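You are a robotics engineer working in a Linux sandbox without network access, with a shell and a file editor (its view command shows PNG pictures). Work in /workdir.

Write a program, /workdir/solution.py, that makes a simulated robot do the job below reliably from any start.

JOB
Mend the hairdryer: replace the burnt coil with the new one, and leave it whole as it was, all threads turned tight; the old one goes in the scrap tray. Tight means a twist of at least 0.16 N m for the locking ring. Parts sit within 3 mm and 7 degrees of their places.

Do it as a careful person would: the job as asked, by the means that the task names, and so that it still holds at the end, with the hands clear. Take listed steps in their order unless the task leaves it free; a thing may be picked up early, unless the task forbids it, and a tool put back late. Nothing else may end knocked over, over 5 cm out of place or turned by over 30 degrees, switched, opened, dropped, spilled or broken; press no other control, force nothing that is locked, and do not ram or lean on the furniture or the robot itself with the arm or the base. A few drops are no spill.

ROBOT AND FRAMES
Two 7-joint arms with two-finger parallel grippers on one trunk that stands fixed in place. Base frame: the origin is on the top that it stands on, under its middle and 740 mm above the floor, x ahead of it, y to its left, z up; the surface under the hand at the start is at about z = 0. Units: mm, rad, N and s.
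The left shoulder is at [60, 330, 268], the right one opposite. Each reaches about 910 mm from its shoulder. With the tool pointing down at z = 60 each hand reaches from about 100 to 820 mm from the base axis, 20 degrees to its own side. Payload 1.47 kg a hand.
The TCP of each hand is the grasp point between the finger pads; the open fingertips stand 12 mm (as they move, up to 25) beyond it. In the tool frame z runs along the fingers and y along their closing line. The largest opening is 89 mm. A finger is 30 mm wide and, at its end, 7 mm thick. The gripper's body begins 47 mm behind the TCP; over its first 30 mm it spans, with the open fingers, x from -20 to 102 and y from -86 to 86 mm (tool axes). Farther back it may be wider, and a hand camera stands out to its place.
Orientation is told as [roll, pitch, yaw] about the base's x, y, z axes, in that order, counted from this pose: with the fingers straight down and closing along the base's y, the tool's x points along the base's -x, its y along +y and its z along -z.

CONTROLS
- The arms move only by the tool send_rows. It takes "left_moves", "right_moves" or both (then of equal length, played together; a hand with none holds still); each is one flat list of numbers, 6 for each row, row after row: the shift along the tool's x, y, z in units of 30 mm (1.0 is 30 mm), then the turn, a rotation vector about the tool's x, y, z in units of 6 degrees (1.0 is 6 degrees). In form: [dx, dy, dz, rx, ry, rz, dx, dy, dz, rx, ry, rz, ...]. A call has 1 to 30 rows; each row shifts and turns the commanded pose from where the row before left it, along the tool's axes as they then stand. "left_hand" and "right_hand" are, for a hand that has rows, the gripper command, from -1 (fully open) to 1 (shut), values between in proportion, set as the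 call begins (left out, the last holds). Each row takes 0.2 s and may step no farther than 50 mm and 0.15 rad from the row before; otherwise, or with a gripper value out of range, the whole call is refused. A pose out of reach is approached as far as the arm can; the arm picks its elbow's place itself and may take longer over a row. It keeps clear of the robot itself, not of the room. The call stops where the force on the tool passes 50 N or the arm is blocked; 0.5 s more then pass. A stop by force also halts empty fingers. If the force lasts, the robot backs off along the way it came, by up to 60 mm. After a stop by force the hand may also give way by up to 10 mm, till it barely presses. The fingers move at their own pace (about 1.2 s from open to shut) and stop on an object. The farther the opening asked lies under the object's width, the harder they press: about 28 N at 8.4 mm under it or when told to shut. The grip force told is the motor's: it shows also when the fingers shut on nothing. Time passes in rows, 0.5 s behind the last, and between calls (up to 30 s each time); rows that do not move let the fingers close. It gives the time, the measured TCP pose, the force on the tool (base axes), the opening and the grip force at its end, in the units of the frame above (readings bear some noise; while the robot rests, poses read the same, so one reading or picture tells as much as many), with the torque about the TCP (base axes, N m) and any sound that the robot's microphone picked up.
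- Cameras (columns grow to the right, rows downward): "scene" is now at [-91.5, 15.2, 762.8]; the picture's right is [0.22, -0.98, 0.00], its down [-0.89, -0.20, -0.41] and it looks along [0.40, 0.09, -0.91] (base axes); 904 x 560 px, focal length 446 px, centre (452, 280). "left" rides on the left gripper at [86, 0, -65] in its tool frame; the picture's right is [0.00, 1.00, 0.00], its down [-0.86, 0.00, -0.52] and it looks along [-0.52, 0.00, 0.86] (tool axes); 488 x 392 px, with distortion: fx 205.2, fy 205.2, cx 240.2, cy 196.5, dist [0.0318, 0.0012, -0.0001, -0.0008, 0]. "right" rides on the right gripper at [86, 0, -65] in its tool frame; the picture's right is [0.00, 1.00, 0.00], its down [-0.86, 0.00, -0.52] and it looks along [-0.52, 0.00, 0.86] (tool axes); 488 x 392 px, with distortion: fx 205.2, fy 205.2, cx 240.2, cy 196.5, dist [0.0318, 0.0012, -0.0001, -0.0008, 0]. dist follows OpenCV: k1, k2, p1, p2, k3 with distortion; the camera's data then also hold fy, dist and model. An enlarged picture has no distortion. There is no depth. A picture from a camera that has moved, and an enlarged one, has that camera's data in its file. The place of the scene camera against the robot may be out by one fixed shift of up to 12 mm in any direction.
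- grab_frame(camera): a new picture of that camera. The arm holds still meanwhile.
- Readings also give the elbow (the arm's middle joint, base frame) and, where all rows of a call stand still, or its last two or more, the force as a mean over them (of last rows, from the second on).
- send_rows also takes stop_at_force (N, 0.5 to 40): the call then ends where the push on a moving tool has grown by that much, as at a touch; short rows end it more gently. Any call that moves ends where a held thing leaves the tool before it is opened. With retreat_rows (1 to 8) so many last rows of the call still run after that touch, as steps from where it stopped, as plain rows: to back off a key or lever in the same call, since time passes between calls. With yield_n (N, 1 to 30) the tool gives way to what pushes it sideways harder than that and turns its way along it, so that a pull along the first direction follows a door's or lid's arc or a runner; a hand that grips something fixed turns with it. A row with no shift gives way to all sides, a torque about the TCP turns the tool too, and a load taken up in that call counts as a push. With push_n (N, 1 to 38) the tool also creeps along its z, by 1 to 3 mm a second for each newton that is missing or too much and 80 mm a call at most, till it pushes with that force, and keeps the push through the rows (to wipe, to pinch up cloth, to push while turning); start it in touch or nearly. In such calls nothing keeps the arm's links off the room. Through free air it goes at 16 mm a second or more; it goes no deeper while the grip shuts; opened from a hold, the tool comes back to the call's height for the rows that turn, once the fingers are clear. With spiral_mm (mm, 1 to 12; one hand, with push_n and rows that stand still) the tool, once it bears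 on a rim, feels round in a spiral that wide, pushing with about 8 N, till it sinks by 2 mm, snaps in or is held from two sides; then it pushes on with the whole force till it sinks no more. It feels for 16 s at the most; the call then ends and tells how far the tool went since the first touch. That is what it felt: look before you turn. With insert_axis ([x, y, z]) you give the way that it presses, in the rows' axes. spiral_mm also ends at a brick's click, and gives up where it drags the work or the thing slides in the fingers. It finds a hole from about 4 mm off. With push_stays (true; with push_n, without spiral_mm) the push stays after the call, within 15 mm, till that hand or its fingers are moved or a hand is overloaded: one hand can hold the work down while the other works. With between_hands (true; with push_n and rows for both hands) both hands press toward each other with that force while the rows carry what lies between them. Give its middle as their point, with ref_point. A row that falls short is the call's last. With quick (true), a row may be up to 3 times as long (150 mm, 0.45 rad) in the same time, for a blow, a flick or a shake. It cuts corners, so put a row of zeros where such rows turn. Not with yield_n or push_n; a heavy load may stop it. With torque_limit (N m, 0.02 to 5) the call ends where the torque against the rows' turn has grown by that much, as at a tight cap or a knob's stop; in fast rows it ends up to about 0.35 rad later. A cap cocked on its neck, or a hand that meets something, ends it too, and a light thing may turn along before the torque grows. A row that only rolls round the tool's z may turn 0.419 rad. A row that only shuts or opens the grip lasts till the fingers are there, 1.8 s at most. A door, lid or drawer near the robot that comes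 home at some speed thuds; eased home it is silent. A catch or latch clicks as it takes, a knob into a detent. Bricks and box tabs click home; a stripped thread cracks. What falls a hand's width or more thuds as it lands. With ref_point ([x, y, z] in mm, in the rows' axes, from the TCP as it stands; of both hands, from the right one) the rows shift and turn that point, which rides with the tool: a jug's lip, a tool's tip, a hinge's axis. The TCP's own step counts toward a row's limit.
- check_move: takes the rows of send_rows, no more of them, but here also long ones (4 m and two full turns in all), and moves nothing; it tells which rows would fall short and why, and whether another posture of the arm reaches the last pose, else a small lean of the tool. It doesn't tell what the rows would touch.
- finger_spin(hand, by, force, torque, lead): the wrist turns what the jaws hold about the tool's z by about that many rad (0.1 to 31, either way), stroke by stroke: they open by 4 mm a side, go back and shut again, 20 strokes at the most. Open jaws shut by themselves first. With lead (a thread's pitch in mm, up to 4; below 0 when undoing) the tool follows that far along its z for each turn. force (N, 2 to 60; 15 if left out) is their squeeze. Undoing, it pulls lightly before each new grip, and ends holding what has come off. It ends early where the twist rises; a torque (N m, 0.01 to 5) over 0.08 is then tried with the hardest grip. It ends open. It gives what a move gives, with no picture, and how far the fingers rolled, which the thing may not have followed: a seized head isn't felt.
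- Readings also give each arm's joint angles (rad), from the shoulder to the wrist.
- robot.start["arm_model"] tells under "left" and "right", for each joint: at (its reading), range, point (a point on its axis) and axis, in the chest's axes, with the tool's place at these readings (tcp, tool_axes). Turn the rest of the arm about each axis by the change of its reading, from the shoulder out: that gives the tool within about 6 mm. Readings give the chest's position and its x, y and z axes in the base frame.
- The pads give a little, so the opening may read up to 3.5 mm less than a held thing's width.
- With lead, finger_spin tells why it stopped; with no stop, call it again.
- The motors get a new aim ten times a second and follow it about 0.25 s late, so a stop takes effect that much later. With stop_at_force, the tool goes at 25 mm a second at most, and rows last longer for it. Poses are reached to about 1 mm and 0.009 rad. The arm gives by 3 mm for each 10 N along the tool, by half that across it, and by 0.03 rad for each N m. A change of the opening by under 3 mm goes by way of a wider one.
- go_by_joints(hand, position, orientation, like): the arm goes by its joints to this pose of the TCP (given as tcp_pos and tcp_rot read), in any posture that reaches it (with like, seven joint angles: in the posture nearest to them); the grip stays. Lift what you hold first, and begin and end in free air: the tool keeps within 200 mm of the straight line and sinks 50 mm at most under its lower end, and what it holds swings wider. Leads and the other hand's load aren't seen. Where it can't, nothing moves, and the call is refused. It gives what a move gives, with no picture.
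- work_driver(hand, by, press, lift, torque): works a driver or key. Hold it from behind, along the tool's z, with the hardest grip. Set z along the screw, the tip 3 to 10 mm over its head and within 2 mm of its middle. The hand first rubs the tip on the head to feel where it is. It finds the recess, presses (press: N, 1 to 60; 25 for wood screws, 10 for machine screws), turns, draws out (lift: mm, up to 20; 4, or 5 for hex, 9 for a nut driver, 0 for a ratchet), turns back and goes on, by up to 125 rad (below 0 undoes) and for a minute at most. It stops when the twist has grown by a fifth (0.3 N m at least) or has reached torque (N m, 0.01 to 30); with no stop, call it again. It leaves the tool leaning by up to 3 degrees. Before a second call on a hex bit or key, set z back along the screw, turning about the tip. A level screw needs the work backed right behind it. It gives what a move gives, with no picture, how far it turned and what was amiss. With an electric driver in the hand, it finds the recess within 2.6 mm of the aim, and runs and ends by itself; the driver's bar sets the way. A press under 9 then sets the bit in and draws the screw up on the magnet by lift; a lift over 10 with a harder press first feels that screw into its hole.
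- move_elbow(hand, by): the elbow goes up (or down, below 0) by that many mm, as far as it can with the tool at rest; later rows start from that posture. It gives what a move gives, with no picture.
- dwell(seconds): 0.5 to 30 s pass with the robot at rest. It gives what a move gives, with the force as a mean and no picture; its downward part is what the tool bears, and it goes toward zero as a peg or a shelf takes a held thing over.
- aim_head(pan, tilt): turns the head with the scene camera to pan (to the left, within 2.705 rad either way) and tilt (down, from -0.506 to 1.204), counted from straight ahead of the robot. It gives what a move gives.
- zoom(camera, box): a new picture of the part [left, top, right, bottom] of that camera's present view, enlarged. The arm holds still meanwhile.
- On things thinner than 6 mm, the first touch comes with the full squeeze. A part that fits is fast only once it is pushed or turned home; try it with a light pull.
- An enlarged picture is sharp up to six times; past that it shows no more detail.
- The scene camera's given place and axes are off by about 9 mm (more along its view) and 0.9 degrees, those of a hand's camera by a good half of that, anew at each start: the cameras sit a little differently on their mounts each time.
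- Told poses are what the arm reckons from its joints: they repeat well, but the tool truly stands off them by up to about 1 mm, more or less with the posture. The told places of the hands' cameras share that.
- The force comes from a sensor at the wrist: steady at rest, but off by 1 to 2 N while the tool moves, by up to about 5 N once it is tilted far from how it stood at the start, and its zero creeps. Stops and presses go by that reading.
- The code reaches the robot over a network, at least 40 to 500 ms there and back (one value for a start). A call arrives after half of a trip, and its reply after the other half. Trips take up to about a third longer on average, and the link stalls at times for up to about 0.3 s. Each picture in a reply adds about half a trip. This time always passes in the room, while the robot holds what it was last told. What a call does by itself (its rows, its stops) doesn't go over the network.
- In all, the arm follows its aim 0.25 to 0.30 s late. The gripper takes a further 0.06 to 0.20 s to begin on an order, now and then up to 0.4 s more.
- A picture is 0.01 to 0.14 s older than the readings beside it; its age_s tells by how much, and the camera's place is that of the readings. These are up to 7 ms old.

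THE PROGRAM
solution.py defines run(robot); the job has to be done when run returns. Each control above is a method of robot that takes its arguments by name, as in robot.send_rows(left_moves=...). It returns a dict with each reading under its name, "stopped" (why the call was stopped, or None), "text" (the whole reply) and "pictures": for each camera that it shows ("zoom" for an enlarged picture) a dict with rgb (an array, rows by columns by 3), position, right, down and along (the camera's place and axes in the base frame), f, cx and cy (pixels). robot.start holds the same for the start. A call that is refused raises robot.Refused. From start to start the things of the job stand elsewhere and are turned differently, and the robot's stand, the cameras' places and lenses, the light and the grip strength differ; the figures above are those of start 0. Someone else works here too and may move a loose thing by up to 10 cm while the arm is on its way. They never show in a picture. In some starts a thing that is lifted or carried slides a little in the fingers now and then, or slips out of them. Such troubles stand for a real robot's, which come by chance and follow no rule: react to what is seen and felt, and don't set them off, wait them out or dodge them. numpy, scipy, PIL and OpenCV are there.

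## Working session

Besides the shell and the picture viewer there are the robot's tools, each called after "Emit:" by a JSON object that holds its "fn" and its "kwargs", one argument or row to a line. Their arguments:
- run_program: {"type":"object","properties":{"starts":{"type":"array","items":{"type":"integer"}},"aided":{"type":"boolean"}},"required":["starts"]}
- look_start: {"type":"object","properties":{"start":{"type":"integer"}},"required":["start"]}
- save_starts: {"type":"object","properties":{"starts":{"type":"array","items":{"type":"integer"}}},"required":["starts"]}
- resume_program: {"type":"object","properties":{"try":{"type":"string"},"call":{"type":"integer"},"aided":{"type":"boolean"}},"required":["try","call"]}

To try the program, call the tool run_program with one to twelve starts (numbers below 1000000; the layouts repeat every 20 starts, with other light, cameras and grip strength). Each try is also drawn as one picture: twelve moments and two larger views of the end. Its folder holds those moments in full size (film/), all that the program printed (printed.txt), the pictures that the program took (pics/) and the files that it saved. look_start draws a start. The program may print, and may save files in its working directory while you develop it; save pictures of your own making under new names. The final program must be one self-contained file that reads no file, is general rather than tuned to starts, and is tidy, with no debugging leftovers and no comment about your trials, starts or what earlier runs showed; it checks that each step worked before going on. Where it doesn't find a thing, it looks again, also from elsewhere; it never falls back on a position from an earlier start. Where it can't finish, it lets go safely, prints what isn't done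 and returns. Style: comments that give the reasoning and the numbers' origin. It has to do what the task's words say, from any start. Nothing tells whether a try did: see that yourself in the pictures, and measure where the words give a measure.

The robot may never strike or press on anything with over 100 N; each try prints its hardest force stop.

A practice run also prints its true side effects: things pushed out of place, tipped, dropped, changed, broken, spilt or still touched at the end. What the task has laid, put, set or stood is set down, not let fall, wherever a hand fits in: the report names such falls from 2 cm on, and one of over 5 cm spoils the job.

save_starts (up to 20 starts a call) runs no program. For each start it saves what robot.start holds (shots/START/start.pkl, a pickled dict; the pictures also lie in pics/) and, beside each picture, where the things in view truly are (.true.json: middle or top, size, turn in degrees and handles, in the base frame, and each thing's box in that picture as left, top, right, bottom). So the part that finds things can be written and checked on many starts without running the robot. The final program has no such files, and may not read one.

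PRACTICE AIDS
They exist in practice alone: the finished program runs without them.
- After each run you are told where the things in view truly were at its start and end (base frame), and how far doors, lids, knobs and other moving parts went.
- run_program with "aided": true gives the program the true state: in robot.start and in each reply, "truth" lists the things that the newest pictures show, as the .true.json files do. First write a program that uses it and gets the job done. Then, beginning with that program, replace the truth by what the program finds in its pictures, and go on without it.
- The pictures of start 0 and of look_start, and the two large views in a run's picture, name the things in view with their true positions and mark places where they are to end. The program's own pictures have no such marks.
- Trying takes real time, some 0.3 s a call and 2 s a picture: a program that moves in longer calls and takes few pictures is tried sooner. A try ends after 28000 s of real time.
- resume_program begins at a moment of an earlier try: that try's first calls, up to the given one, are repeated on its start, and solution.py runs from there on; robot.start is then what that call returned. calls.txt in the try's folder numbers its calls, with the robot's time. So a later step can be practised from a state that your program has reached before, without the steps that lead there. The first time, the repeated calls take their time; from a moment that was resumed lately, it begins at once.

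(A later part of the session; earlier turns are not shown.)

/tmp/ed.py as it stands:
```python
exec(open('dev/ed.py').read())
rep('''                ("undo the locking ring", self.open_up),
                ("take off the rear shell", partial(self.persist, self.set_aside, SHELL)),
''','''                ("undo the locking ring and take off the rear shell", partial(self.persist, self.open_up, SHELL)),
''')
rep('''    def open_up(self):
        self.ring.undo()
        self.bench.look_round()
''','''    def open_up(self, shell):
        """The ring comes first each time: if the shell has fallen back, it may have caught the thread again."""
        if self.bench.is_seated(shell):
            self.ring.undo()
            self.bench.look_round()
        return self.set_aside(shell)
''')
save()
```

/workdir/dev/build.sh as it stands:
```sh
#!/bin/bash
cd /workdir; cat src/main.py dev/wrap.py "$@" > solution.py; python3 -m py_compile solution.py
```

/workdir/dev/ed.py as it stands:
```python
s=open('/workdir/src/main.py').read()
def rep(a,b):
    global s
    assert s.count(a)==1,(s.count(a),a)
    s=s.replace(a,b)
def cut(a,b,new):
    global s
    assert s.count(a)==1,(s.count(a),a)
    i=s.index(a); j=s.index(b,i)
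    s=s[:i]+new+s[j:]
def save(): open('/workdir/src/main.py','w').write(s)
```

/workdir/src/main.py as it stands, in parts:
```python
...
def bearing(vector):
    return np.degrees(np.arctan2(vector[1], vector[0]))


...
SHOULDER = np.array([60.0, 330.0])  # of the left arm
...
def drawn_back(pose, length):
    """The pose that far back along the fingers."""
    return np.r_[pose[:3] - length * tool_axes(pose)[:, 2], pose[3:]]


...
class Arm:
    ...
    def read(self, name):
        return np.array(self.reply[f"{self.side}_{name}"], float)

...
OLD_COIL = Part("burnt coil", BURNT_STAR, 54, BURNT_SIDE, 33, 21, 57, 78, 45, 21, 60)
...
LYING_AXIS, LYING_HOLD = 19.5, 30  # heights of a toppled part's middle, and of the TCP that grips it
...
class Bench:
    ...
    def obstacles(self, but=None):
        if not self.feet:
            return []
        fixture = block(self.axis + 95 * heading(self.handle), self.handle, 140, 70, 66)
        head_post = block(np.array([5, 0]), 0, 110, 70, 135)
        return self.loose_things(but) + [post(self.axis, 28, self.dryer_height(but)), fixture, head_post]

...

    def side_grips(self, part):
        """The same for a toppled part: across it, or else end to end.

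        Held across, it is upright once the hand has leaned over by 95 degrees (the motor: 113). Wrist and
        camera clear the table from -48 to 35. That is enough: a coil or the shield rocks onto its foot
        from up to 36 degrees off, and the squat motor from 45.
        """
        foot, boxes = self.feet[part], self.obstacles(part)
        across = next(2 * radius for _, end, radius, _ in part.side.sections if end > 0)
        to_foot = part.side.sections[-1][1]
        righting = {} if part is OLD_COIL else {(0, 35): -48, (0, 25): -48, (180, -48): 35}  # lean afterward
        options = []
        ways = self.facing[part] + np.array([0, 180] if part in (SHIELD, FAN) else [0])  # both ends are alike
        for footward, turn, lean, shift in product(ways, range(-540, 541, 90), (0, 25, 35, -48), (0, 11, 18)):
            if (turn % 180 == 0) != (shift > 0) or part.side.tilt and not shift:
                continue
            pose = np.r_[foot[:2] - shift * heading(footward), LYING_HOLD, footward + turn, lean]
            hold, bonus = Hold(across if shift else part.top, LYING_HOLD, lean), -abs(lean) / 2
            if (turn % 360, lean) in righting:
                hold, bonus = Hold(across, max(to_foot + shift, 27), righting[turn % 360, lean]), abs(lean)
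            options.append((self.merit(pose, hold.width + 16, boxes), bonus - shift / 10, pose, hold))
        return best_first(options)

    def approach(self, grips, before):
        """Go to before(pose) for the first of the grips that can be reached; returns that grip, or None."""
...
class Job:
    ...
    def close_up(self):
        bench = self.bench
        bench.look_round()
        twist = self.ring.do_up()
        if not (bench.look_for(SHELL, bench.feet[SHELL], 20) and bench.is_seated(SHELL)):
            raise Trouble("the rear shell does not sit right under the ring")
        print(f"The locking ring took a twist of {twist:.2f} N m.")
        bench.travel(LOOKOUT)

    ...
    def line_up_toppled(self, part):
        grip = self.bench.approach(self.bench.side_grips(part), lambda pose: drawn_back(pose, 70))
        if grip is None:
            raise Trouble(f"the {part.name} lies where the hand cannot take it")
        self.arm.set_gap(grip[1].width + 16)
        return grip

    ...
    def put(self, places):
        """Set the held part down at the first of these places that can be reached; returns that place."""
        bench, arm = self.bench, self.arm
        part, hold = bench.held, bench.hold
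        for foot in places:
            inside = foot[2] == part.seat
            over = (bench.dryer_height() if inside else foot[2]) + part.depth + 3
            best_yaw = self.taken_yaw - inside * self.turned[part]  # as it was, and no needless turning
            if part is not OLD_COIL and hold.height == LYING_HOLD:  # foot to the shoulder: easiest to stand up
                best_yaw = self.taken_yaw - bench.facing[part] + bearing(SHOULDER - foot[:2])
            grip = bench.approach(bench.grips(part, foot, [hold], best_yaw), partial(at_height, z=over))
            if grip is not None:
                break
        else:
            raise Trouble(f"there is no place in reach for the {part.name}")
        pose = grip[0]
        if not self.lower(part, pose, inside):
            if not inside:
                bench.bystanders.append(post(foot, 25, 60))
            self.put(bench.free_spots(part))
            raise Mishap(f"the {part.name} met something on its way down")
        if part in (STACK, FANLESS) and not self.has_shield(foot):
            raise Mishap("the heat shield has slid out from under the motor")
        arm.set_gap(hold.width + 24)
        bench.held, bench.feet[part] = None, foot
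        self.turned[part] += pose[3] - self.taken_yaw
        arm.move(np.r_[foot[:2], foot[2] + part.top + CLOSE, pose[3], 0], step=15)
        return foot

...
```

```bash
cd /workdir; cat > /tmp/e.py <<'EOF'
exec(open('/workdir/dev/ed.py').read())
rep('''    def side_grips(self, part):
''', '''    def side_grips(self, part, foot, facing):
''')
rep('''        foot, boxes = self.feet[part], self.obstacles(part)
        across =''', '''        boxes = self.obstacles(part)
        across =''')
rep('''        ways = self.facing[part] + np.array(''', '''        ways = facing + np.array(''')
rep('''        grip = self.bench.approach(self.bench.side_grips(part), lambda pose: drawn_back(pose, 70))
''', '''        bench = self.bench
        grips = bench.side_grips(part, bench.feet[part], bench.facing[part])
        grip = bench.approach(grips, partial(drawn_back, length=70))
''')
rep('''            if part is not OLD_COIL and hold.height == LYING_HOLD:  # foot to the shoulder: easiest to stand up
                best_yaw = self.taken_yaw - bench.facing[part] + bearing(SHOULDER - foot[:2])
''', '''            if part is not OLD_COIL and hold.height == LYING_HOLD:
                facing = bearing(SHOULDER - foot[:2])  # it is still to be stood up, and that is easiest this way
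                best_yaw = self.taken_yaw - bench.facing[part] + facing
                if all(later.height == LYING_HOLD for _, later in bench.side_grips(part, foot, facing)[:3]):
                    continue
''')
save()
EOF
python3 /tmp/e.py; bash dev/build.sh dev/t14_91.py
```

```text
(no output)
```

Emit:
{"fn": "resume_program", "kwargs": {
  "try": "053_start91",
  "call": 188,
  "aided": true
}}

```text
start 91: the program ran to its end; ended at 755 s after 284 calls; force stops 0; side effects: none; picture: runs/056_start91/film.png
truly, at the start (base frame, mm): coil middle [356.0, 107.0, 27.0], turned -141.0 degrees; rear shell middle [350.0, 244.0, 114.0], turned -135.0 degrees; locking ring middle [350.0, 244.0, 74.0], turned -135.0 degrees; scrap top [218.0, 7.0, 4.0], turned 152.0 degrees; jam pot middle [385.0, 548.0, 18.0], turned -149.0 degrees; scrap tray middle [218.0, 7.0, 15.0], turned 152.0 degrees; leaflet middle [599.0, 62.0, 133.0], turned -130.0 degrees
truly, at the end (base frame, mm): coil middle [350.0, 244.0, 72.0], turned -131.0 degrees; heat shield middle [351.0, 243.0, 77.0], turned -108.0 degrees; fan motor middle [350.0, 243.0, 123.0], turned -53.0 degrees; rear shell middle [350.0, 244.0, 114.0], turned -134.0 degrees; locking ring middle [350.0, 244.0, 74.0], turned -134.0 degrees; burnt coil middle [219.0, 6.0, 31.0], turned 164.0 degrees; scrap top [218.0, 7.0, 4.0], turned 152.0 degrees; jam pot middle [385.0, 548.0, 18.0], turned -149.0 degrees
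The locking ring took a twist of 0.60 N m.
```

```bash
cd /workdir; grep -v "check \|^        truth\| zoom \|set_gap" runs/056_start91/log.txt | cut -c1-170 | sed -n 45,100p
```

```text
[65] fit/take n=9 {'stop_at_force': 12} t=355.8 [442.9 226.8  74.2] [  0.  -25.1 135.3] F [0.2, 0.1, 0.3] T [-0.06, 0.01, 0.01] gap 40.0 22.4  
[67] put/approach/go n=24  t=361.5 [301.  416.2  76.8] [  0.1  48.1 135.1] F [0.1, -0.7, 0.1] T [0.09, 0.01, 0.06] gap 40.0 22.3  
[69] fit/put/lower n=15 {'stop_at_force': 4} t=364.9 [300.7 417.3  44.4] [  0.  48. 135.] F [0.1, -0.2, 0.8] T [0.06, -0.01, 0.06] gap 40.0 22.8 STOP stopped in row 13 (l
[71] fit/put n=7  t=368.6 [301.1 416.7 100.9] [ -0.1   0.2 135.1] F [-0.2, -0.1, 0.5] T [0.01, -0.04, 0.0] gap 65.3 0.0  
[73] find/hover/go n=8  t=371.0 [300.8 417.3 195. ] [  0.    0.  159.7] F [0.4, -0.3, 0.4] T [0.04, 0.05, 0.0] gap 65.3 0.1  
       match MOUTH 0.87 [294.11 420.73  55.  ] 0
[76] look_again/hover/go n=3  t=372.7 [294.5 420.7 145.3] [  0.   -0.1 160.9] F [0.4, -0.2, 0.4] T [0.03, 0.05, 0.01] gap 65.3 0.1  
       match MOUTH 0.87 [294.02 420.51  55.  ] 0
[80] line_up/approach/go n=8  t=376.2 [293.9 419.7 101. ] [   0.    -0.1 -158.6] F [0.2, -0.4, 0.4] T [0.04, 0.04, 0.0] gap 65.3 0.0  
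       match MOUTH 0.88 [293.79 420.25  55.  ] 0
[83] fit/take n=1  t=377.5 [293.6 420.2  92.6] [   0.     0.  -158.6] F [0.2, -0.1, 0.5] T [-0.01, 0.03, 0.0] gap 65.3 0.1  
[84] fit/take n=9 {'stop_at_force': 5} t=380.0 [293.6 420.   53.3] [   0.    -0.1 -159.1] F [0.4, -0.3, 0.4] T [0.04, 0.05, 0.0] gap 65.3 0.1  
[86] fit/take n=5 {'stop_at_force': 12} t=383.1 [294.1 420.2  75.8] [   0.     0.  -159.1] F [0.3, -0.1, 0.3] T [0.01, 0.04, 0.0] gap 40.0 22.9  
[88] put/approach/go n=17  t=387.3 [351.1 243.5 176.9] [   0.     0.  -158.6] F [0.2, -0.2, 0.2] T [0.02, 0.02, 0.0] gap 40.0 22.6  
[90] fit/put/lower n=27 {'stop_at_force': 4} t=393.6 [350.  244.5 102.4] [   0.     0.  -158.6] F [0.1, 0.1, 0.9] T [0.01, 0.02, 0.01] gap 40.0 22.8 STOP stopped in row 2
[92] fit/put n=4  t=396.4 [350.6 244.  150. ] [   0.     0.  -159.1] F [0.5, -0.2, 0.3] T [0.03, 0.07, 0.0] gap 65.3 0.0  
       match MOUTH 0.79 [350.53 244.75 104.  ] 0
[95] find/hover/go n=8  t=399.0 [461.9 108.5 184.8] [   0.2   -0.1 -168.8] F [0.1, 0.2, 0.3] T [-0.04, 0.0, 0.01] gap 65.3 0.0  
       match HUB 0.24 [532.48   9.27  45.  ] 0
       match BLOWER_SIDE 0.84 [462.57 109.69  19.5 ] 141
       match HUB 0.22 [484.42  85.64  45.  ] 0
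[100] line_up_toppled/approach/go n=15  t=404.5 [430.5 136.   76.3] [  0.1  48.  140.8] F [0.1, -0.2, 0.0] T [0.04, 0.01, 0.03] gap 65.3 0.1  
[103] fit/take n=1  t=406.6 [436.1 131.9  71.3] [  0.1  48.  140.9] F [0.0, -0.3, 0.1] T [0.05, 0.0, 0.05] gap 57.3 0.0  
[104] fit/take n=13 {'stop_at_force': 5} t=409.9 [471.1 102.5  29.7] [  0.1  48.  140.9] F [0.0, -0.3, 0.4] T [0.07, 0.02, 0.05] gap 57.3 0.0  
[107] fit/take n=5 {'stop_at_force': 12} t=413.1 [471.6 102.7  53.7] [  0.1  48.  140.9] F [0.1, -0.5, -0.4] T [0.08, 0.01, 0.06] gap 39.7 21.5  
[109] put/approach/go n=30  t=420.1 [300.3 415.9  58.4] [ -0.3  47.9 139.7] F [0.0, -0.4, -0.2] T [0.08, 0.03, 0.05] gap 39.7 20.9  
[111] fit/put/lower n=11 {'stop_at_force': 4} t=423.3 [300.7 416.6  29.1] [ -0.3  47.9 139.7] F [0.1, -0.5, 1.1] T [0.09, 0.03, 0.06] gap 39.7 21.2 STOP stopped in row 11
[113] fit/put n=7  t=426.9 [300.5 416.7  91.1] [  0.1   0.  139.8] F [0.3, -0.4, 0.2] T [0.06, 0.03, 0.0] gap 64.8 0.1  
[115] find/hover/go n=7  t=429.1 [300.5 417.4 185. ] [  0.1   0.1 160.2] F [0.3, -0.1, 0.5] T [0.0, 0.03, 0.0] gap 64.8 0.0  
       match HUB 0.27 [360.06 305.46  45.  ] 0
       match BLOWER_SIDE 0.88 [293.44 422.36  19.5 ] 141
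[119] look_for_toppled/hover/go n=2  t=431.7 [293.  422.5 184.6] [  0.1   0.1 161.6] F [0.3, -0.2, 0.3] T [0.02, 0.04, 0.0] gap 64.8 0.0  
[120] fit/find/look_for_toppled n=0 {'seconds': 2} t=434.3 [293.1 422.5 184.6] [  0.1   0.1 161.6] F [0.3, -0.1, 0.3] T [0.01, 0.04, 0.0] gap 64.8 0.0  
       match BLOWER_SIDE 0.89 [293.34 422.45  19.5 ] 141
       match HUB 0.22 [313.53 394.92  45.  ] 0
[124] line_up_toppled/approach/go n=26  t=441.6 [301.  415.6  99.9] [  0.    0.  -38.9] F [0.3, -0.3, 0.6] T [0.03, 0.05, 0.0] gap 64.8 0.1  
[127] fit/take n=1  t=443.7 [301.9 415.3  92.2] [  0.1   0.  -39. ] F [0.4, 0.1, 0.5] T [-0.02, 0.06, 0.0] gap 56.8 0.0  
[128] fit/take n=13 {'stop_at_force': 5} t=446.9 [302.2 415.5  29.5] [  0.    0.  -38.9] F [0.3, -0.2, 0.5] T [0.02, 0.05, 0.0] gap 56.8 0.0  
[130] fit/take n=5 {'stop_at_force': 12} t=450.1 [302.  415.3  53.7] [  0.1   0.  -38.9] F [0.5, -0.2, -0.3] T [0.03, 0.07, 0.0] gap 40.0 22.9  
[132] put/approach/go n=30  t=457.0 [301.8 416.4  67.1] [  -0.3   -0.1 -146.7] F [0.5, -0.1, -0.2] T [0.01, 0.08, 0.0] gap 40.0 22.7  
[133] put/approach/go n=30  t=463.8 [301.2 417.1  66.7] [  0.1   0.1 102.4] F [0.5, -0.1, 0.0] T [0.01, 0.08, 0.0] gap 40.0 23.0  
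[134] put/approach/go n=3  t=465.1 [300.9 417.2  56.9] [ 0.   0.1 94.8] F [0.8, 0.0, 0.0] T [-0.01, 0.11, 0.0] gap 40.0 22.8  
[136] fit/put/lower n=11 {'stop_at_force': 4} t=468.3 [301.  417.3  29.5] [ 0.   0.1 94.8] F [0.6, -0.2, 0.4] T [-0.01, 0.07, 0.01] gap 40.0 23.1 STOP stopped in row 11 (
[138] fit/put n=5  t=471.3 [300.4 416.6  91.1] [-0.1  0.  94.8] F [0.6, 0.1, 0.1] T [-0.02, 0.09, 0.0] gap 64.8 0.1  
[140] find/hover/go n=8  t=473.8 [300.9 416.6 184.5] [ -0.1  -0.1 119.9] F [0.3, -0.1, 0.6] T [0.02, 0.04, 0.0] gap 64.8 0.0  
       match HUB 0.21 [292.25 433.4   45.  ] 0
       match BLOWER_SIDE 0.85 [301.49 407.78  19.5 ] 273
[144] look_for_toppled/hover/go n=7  t=477.4 [301.  408.  184.7] [ -0.2  -0.1 157.6] F [0.2, 0.0, 0.4] T [-0.01, 0.03, 0.0] gap 64.8 0.0  
[145] fit/find/look_for_toppled n=0 {'seconds': 2} t=480.0 [301.1 408.1 184.8] [ -0.2  -0.1 157.5] F [0.2, 0.1, 0.3] T [-0.03, 0.02, 0.0] gap 64.8 0.0  
       match BLOWER_SIDE 0.88 [301.54 407.6   19.5 ] 273
       match HUB 0.23 [296.23 437.21  45.  ] 0
[149] line_up_toppled/approach/go n=16  t=485.3 [298.1 469.7  75.9] [ 0.1 48.1 92.8] F [0.4, -0.7, 0.4] T [0.1, 0.01, -0.01] gap 64.8 0.1  
[152] fit/take n=1  t=487.4 [298.2 464.6  71.7] [ 0.1 48.  92.9] F [0.4, -0.3, 0.3] T [0.06, 0.01, -0.02] gap 56.8 0.2  
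[153] fit/take n=13 {'stop_at_force': 5} t=490.7 [301.  418.4  29.8] [ 0.  48.  93.3] F [0.1, -0.2, 0.1] T [0.04, -0.01, 0.02] gap 56.8 0.0  
[156] fit/take n=5 {'stop_at_force': 12} t=494.0 [301.  417.7  53.8] [ 0.  48.  93.4] F [0.1, -0.4, -0.6] T [0.05, -0.02, 0.01] gap 40.0 22.5  
[158] put/approach/go n=27  t=500.3 [436.7 160.5  57.4] [ -0.2 -35.1  62.8] F [0.4, 0.0, 0.1] T [-0.07, 0.09, 0.04] gap 40.0 22.2  
```

```bash
cd /workdir; ls runs | tail -8; grep -v "check \|^        truth\| zoom \|set_gap" runs/056_start91/log.txt | sed -n 100,220p | cut -c1-200
```

```text
053_start88
053_start90
053_start91
053_start93
053_start97
054_start91
055_start91
056_start91
[158] put/approach/go n=27  t=500.3 [436.7 160.5  57.4] [ -0.2 -35.1  62.8] F [0.4, 0.0, 0.1] T [-0.07, 0.09, 0.04] gap 40.0 22.2  
[160] fit/put/lower n=12 {'stop_at_force': 4} t=503.5 [436.2 160.5  28.5] [  0.  -35.1  63.2] F [0.6, 0.4, 1.1] T [-0.05, 0.13, 0.04] gap 40.0 22.4 STOP stopped in row 12 (left hand): the force on the
[162] fit/put n=5  t=506.6 [436.2 160.4  90.7] [-0.1  0.  62.9] F [0.0, 0.0, 0.3] T [-0.04, -0.01, 0.01] gap 65.3 0.1  
[164] find/hover/go n=6  t=508.7 [436.7 160.8 184.8] [-0.1  0.1 75.8] F [0.6, -0.1, 0.2] T [0.01, 0.09, 0.0] gap 65.3 0.0  
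       match HUB 0.57 [439.3  164.63  45.  ] 0
[167] look_again/hover/go n=3  t=510.5 [439.2 165.3 134.4] [ 0.2  0.  76.2] F [0.7, -0.2, 0.3] T [0.02, 0.1, 0.0] gap 65.3 0.1  
       match HUB 0.70 [439.15 164.62  45.  ] 0
[171] line_up/approach/go n=17  t=515.8 [438.9 165.4  91.2] [   0.1    0.  -173.8] F [0.3, -0.1, 0.1] T [0.01, 0.05, 0.0] gap 65.3 0.0  
       match HUB 0.63 [439.22 164.65  45.  ] 0
[174] fit/take n=1  t=517.0 [439.1 164.5  83.1] [   0.1    0.  -173.8] F [0.4, -0.1, 0.4] T [0.0, 0.05, 0.0] gap 65.3 0.0  
[175] fit/take n=12 {'stop_at_force': 5} t=520.1 [439.4 164.5  24.8] [   0.1    0.  -173.3] F [0.5, 0.2, 0.2] T [-0.04, 0.07, 0.0] gap 65.3 0.1  
[177] fit/take n=6 {'stop_at_force': 12} t=523.5 [439.5 165.1  54.3] [   0.1    0.  -173.3] F [0.3, 0.0, -0.6] T [-0.01, 0.04, 0.0] gap 40.8 23.4  
[179] put/approach/go n=30  t=530.3 [354.8 241.5 177.4] [ 0.3  0.  87.3] F [0.5, 0.1, -0.4] T [-0.03, 0.08, 0.0] gap 40.8 24.3  
[180] put/approach/go n=2  t=531.4 [350.7 244.2 161.3] [ 0.1 -0.1 83.9] F [0.3, -0.1, -0.3] T [0.0, 0.04, 0.0] gap 40.8 23.8  
[182] fit/put/lower n=14 {'stop_at_force': 4} t=535.0 [351.  244.5 127.5] [ 0.1 -0.1 83.4] F [0.5, 0.0, 1.6] T [-0.04, 0.12, 0.0] gap 40.8 24.0 STOP stopped in row 14 (left hand): the force on the too
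[183] put/lower/feel_for_hole n=2 {'push_n': 6, 'spiral_mm': 4} t=552.0 [351.3 245.2 123.7] [-0.5 -0.1 85.6] F [-1.0, 0.9, 5.4] T [0.02, 0.08, 0.0] gap 40.8 24.1  the left tool went since the first to
[184] fit/put/lower n=1 {'stop_at_force': 4} t=553.1 [351.2 245.5 123.4] [-0.5  0.1 85.6] F [-0.5, -1.3, 1.2] T [-0.04, 0.1, 0.02] gap 40.8 23.8 STOP stopped in row 1 (left hand): the force on the too
[186] fit/put n=5  t=556.2 [351.  244.3 191.9] [ 0.2  0.1 83.9] F [0.4, -0.2, 0.3] T [0.03, 0.05, 0.0] gap 64.3 0.0  
       match HUB 0.67 [351.33 245.72 145.  ] 0
[189] find/hover/go n=6  t=558.5 [400.5 353.2 217.8] [ -0.1  -0.1 103.8] F [0.4, 0.1, 0.4] T [-0.02, 0.06, 0.01] gap 64.3 0.1  
       match GRILLE 0.85 [400.52 353.68  78.  ] 0
[193] line_up/approach/go n=15  t=563.8 [401.  354.3 124.2] [  -0.1   -0.2 -176. ] F [0.5, -0.2, 0.7] T [0.02, 0.06, 0.01] gap 73.6 0.0  
       match GRILLE 0.85 [400.69 353.32  78.  ] 0
[196] fit/take n=1  t=565.0 [400.4 352.7 115.8] [  -0.1   -0.1 -176. ] F [0.6, -0.1, 0.5] T [0.0, 0.09, 0.01] gap 73.6 0.0  
[197] fit/take n=11 {'stop_at_force': 5} t=567.9 [400.6 353.2  64.7] [  -0.1   -0.2 -176. ] F [0.4, -0.3, 0.4] T [0.03, 0.06, 0.0] gap 73.6 0.0  
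[199] fit/take n=8 {'stop_at_force': 12} t=571.6 [400.6 353.  103.2] [  -0.1   -0.2 -176. ] F [0.5, -0.2, -0.2] T [0.02, 0.07, 0.0] gap 49.3 24.1  
[201] put/approach/go n=15  t=575.5 [350.  243.  250.6] [  -0.1    0.2 -176. ] F [0.5, 0.1, 0.0] T [-0.03, 0.07, 0.01] gap 49.3 24.0  
[203] fit/put/lower n=30 {'stop_at_force': 4} t=582.2 [350.8 243.7 172.8] [  -0.2    0.2 -176. ] F [0.2, 0.0, 1.5] T [0.07, 0.11, 0.01] gap 49.3 23.8 STOP stopped in row 29 (left hand): the force on t
[204] put/lower/feel_for_hole n=2 {'push_n': 6, 'spiral_mm': 4} t=591.4 [350.1 244.1 140.4] [   0.7   -0.3 -176.4] F [0.2, 0.0, 1.2] T [0.03, 0.09, 0.01] gap 48.8 23.4 STOP stopped in row 2 (left hand
[205] fit/put/lower n=2 {'stop_at_force': 4} t=592.5 [350.7 243.8 140.1] [   0.2   -0.4 -176.3] F [0.4, 0.1, 1.1] T [0.03, 0.06, 0.0] gap 48.8 23.4 STOP stopped in row 2 (left hand): the force on the 
[207] fit/put n=4  t=595.5 [349.4 243.8 198.7] [  -0.4    0.1 -176.3] F [0.4, -0.1, 0.4] T [0.0, 0.06, 0.0] gap 73.9 0.0  
       match GRILLE 0.84 [350.15 243.61 153.  ] 0
[210] head_looks/travel/go n=11  t=598.7 [369.2 399.8 350.6] [   0.1   -0.2 -135. ] F [0.7, -0.4, 0.5] T [0.04, 0.1, -0.01] gap 73.9 0.0  
[211] close_up/look_round/head_looks n=0 {'pan': 0.22, 'tilt': 1.15} t=599.9 [369.2 400.  350.6] [   0.1   -0.2 -135.1] F [0.6, -0.1, 0.5] T [0.01, 0.08, 0.0] gap 73.9 0.1  
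[212] grab_frame look_round/head_looks/picture {'camera': 'scene'}
       match other 0.87 [534.88 144.2    0.  ] 319
       match STAR 0.14 [399.42 534.35  54.  ] 4
[217] take_stance/travel/go n=12  t=605.3 [350.  244.5 197.7] [  -0.1    0.  -114.1] F [0.2, -0.2, 0.1] T [0.02, 0.04, 0.0] gap 76.0 0.1  
[218] close_up/do_up/take_stance n=7  t=607.4 [395.6 344.1 169.2] [   0.7  -51.9 -114.4] F [0.3, -0.4, 0.1] T [0.05, -0.01, -0.02] gap 76.0 0.0  
[219] close_up/do_up/take_stance n=3  t=608.8 [365.8 279.6 113.3] [   0.   -52.2 -114.2] F [0.5, -0.2, 0.1] T [0.04, 0.01, -0.04] gap 76.0 0.1  
[220] close_up/do_up/take_stance n=8 {'stop_at_force': 10} t=611.0 [352.5 250.1  88.9] [  -0.4  -51.7 -113.5] F [0.1, -0.3, 0.3] T [0.06, -0.03, 0.0] gap 76.0 0.2  
[221] turn_in/open_and_swing/swing n=7  t=613.2 [348.1 251.2  88.4] [ -0.3 -52.1 -68.8] F [-0.2, -0.4, 0.3] T [0.08, -0.01, 0.06] gap 76.0 0.1  
[223] do_up/turn_in/swing n=13 {'torque_limit': 0.3} t=617.7 [356.9 246.7  87.5] [  -0.5  -52.  -158.5] F [-0.2, 0.0, 0.6] T [0.03, -0.06, 0.06] gap 61.1 21.2  
[225] turn_in/open_and_swing/swing n=13  t=622.2 [347.5 250.7  87.6] [ -0.3 -52.  -68.8] F [-0.2, -0.5, 0.3] T [0.09, -0.01, 0.05] gap 74.4 0.1  
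[227] do_up/turn_in/swing n=13 {'torque_limit': 0.3} t=628.2 [356.9 246.7  87. ] [  -0.5  -51.8 -158.6] F [2.2, 0.3, -2.0] T [0.02, -0.06, -0.02] gap 61.1 19.1  
[229] turn_in/open_and_swing/swing n=13  t=633.5 [348.  251.1  88.1] [  0.  -52.  -69.3] F [0.2, -0.4, 0.1] T [0.06, 0.0, 0.02] gap 74.4 0.1  
[231] do_up/turn_in/swing n=13 {'torque_limit': 0.3} t=638.8 [357.  246.6  87.3] [  -0.3  -51.9 -158.6] F [-0.8, -0.1, 0.7] T [0.04, -0.09, 0.01] gap 61.1 19.5  
[233] turn_in/open_and_swing/swing n=13  t=643.4 [348.  251.3  86.7] [  0.2 -52.  -69.1] F [0.7, 0.2, 0.1] T [0.03, 0.04, -0.04] gap 73.6 0.0  
[235] do_up/turn_in/swing n=13 {'torque_limit': 0.3} t=648.6 [357.2 246.7  86.7] [   0.3  -51.9 -159.2] F [-0.6, 0.9, 0.5] T [-0.05, -0.1, -0.02] gap 61.1 19.5  
[237] turn_in/open_and_swing/swing n=13  t=653.2 [347.5 251.2  86.1] [  0.  -52.  -69.2] F [-0.1, -0.4, 0.1] T [0.07, -0.02, 0.06] gap 73.3 0.0  
[239] do_up/turn_in/swing n=13 {'torque_limit': 0.3} t=657.9 [357.  246.6  85.4] [   0.2  -52.  -158.9] F [-0.8, 0.7, 0.4] T [0.02, -0.1, -0.01] gap 61.1 18.9  
[241] turn_in/open_and_swing/swing n=13  t=662.5 [347.6 251.1  85.4] [ -0.1 -52.  -69.1] F [0.1, -0.3, 0.0] T [0.04, -0.02, 0.04] gap 74.4 0.0  
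[243] do_up/turn_in/swing n=13 {'torque_limit': 0.3} t=667.8 [357.  246.8  84.8] [   0.   -52.1 -158.9] F [-0.4, 0.4, 0.4] T [0.01, -0.08, 0.02] gap 60.8 15.0  
[245] turn_in/open_and_swing/swing n=13  t=672.5 [347.3 250.5  85. ] [  0.  -52.1 -68.8] F [0.2, -0.7, 0.1] T [0.08, 0.01, 0.03] gap 74.4 0.1  
[247] do_up/turn_in/swing n=13 {'torque_limit': 0.3} t=678.0 [356.7 246.6  84.3] [  -0.3  -51.9 -158.9] F [-2.2, 0.1, 1.1] T [-0.03, 0.05, 0.03] gap 60.8 15.0  
[249] turn_in/open_and_swing/swing n=13  t=682.5 [347.8 251.2  84.1] [ -0.1 -51.9 -68.7] F [-0.1, -0.5, 0.2] T [0.08, -0.03, 0.07] gap 74.4 0.1  
[251] do_up/turn_in/swing n=13 {'torque_limit': 0.3} t=688.0 [357.1 246.7  83.5] [  -0.4  -52.  -159. ] F [-0.9, 0.0, 0.9] T [0.03, -0.1, 0.01] gap 60.8 15.2  
[253] turn_in/open_and_swing/swing n=13  t=692.6 [347.7 250.5  83.4] [ -0.1 -51.9 -69.2] F [0.1, -0.6, -0.1] T [0.07, -0.01, 0.04] gap 73.9 0.1  
[255] do_up/turn_in/swing n=13 {'torque_limit': 0.3} t=697.4 [356.3 246.6  82.5] [  -0.1  -52.  -159. ] F [-3.0, -0.8, 0.5] T [0.02, -0.14, 0.0] gap 60.5 16.3  
[257] turn_in/open_and_swing/swing n=13  t=702.0 [348.  251.2  82.6] [ -0.2 -51.9 -68.7] F [-0.1, -0.3, -0.1] T [0.03, -0.03, 0.06] gap 73.9 0.0  
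[259] do_up/turn_in/swing n=13 {'torque_limit': 0.3} t=707.4 [356.9 246.7  82.9] [  -0.2  -51.9 -158.9] F [-1.1, 0.7, 0.6] T [0.01, -0.09, 0.01] gap 60.5 15.0  
[261] turn_in/open_and_swing/swing n=13  t=712.0 [347.9 251.1  82.6] [  0.  -52.1 -69.2] F [-0.2, -0.5, 0.4] T [0.09, -0.02, 0.08] gap 73.9 0.1  
[263] do_up/turn_in/swing n=13 {'torque_limit': 0.3} t=717.2 [357.  246.5  81.9] [  -0.2  -51.9 -158.8] F [-1.0, 0.2, 1.0] T [0.03, -0.12, 0.01] gap 60.5 14.9  
[265] turn_in/open_and_swing/swing n=13  t=721.7 [347.3 251.   81.4] [  0.1 -51.8 -69.1] F [-0.2, -0.7, 0.3] T [0.1, -0.03, 0.07] gap 73.9 0.0  
[267] do_up/turn_in/swing n=30 {'torque_limit': 0.3} t=731.2 [356.8 246.5  80.6] [  -0.3  -51.9 -158.2] F [-3.2, 0.6, 0.7] T [0.04, -0.15, 0.23] gap 60.5 14.6  
[269] turn_in/open_and_swing/swing n=13  t=736.5 [348.2 250.6  80.7] [  0.1 -52.3 -69. ] F [-0.2, -0.2, 0.5] T [0.08, -0.01, 0.06] gap 73.9 0.0  
[271] do_up/turn_in/swing n=30 {'torque_limit': 0.3} t=740.1 [348.7 250.5  80.6] [ -0.1 -52.1 -78.9] F [-1.0, -1.0, 0.3] T [0.12, -0.03, 0.08] gap 60.5 16.5 STOP stopped in row 4 (left hand): the torq
[273] twist_home/open_and_swing/swing n=3  t=742.6 [351.3 251.   80.2] [ -0.4 -51.9 -98.9] F [-0.3, -0.7, 0.2] T [0.11, -0.05, 0.05] gap 73.9 0.1  
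[275] turn_in/twist_home/swing n=1  t=745.0 [351.1 251.1  80.1] [ -0.5 -52.  -99. ] F [-0.1, -0.7, 0.4] T [0.05, 0.19, 0.29] gap 60.5 21.5  
[276] turn_in/twist_home/swing n=1  t=745.8 [351.1 251.2  80.1] [ -0.3 -51.8 -99.6] F [-1.1, -0.8, 1.0] T [0.11, 0.15, 0.64] gap 60.5 21.5  
[278] leave/open_and_swing/swing n=2  t=748.1 [353.5 250.9  80.5] [   0.2  -52.1 -114.4] F [0.1, -0.6, 0.4] T [0.1, -0.04, 0.0] gap 73.9 0.1  
[279] close_up/do_up/leave n=6  t=750.0 [394.8 344.8 160.7] [   0.1  -52.  -114.1] F [-0.1, -0.7, 0.1] T [0.09, -0.05, 0.01] gap 73.9 0.0  
[280] close_up/do_up/leave n=7  t=752.1 [350.2 243.6 219. ] [   0.3    0.3 -113.9] F [0.0, -0.6, 0.3] T [0.07, 0.01, 0.0] gap 73.9 0.0  
       match GRILLE 0.87 [350.   244.05 153.  ] 0
PRINT The locking ring took a twist of 0.60 N m.
[283] close_up/travel/go n=10  t=755.1 [369.9 400.2 350. ] [  -0.4   -0.2 -134.9] F [0.4, -0.2, 0.6] T [0.03, 0.06, 0.01] gap 73.9 0.1  
```

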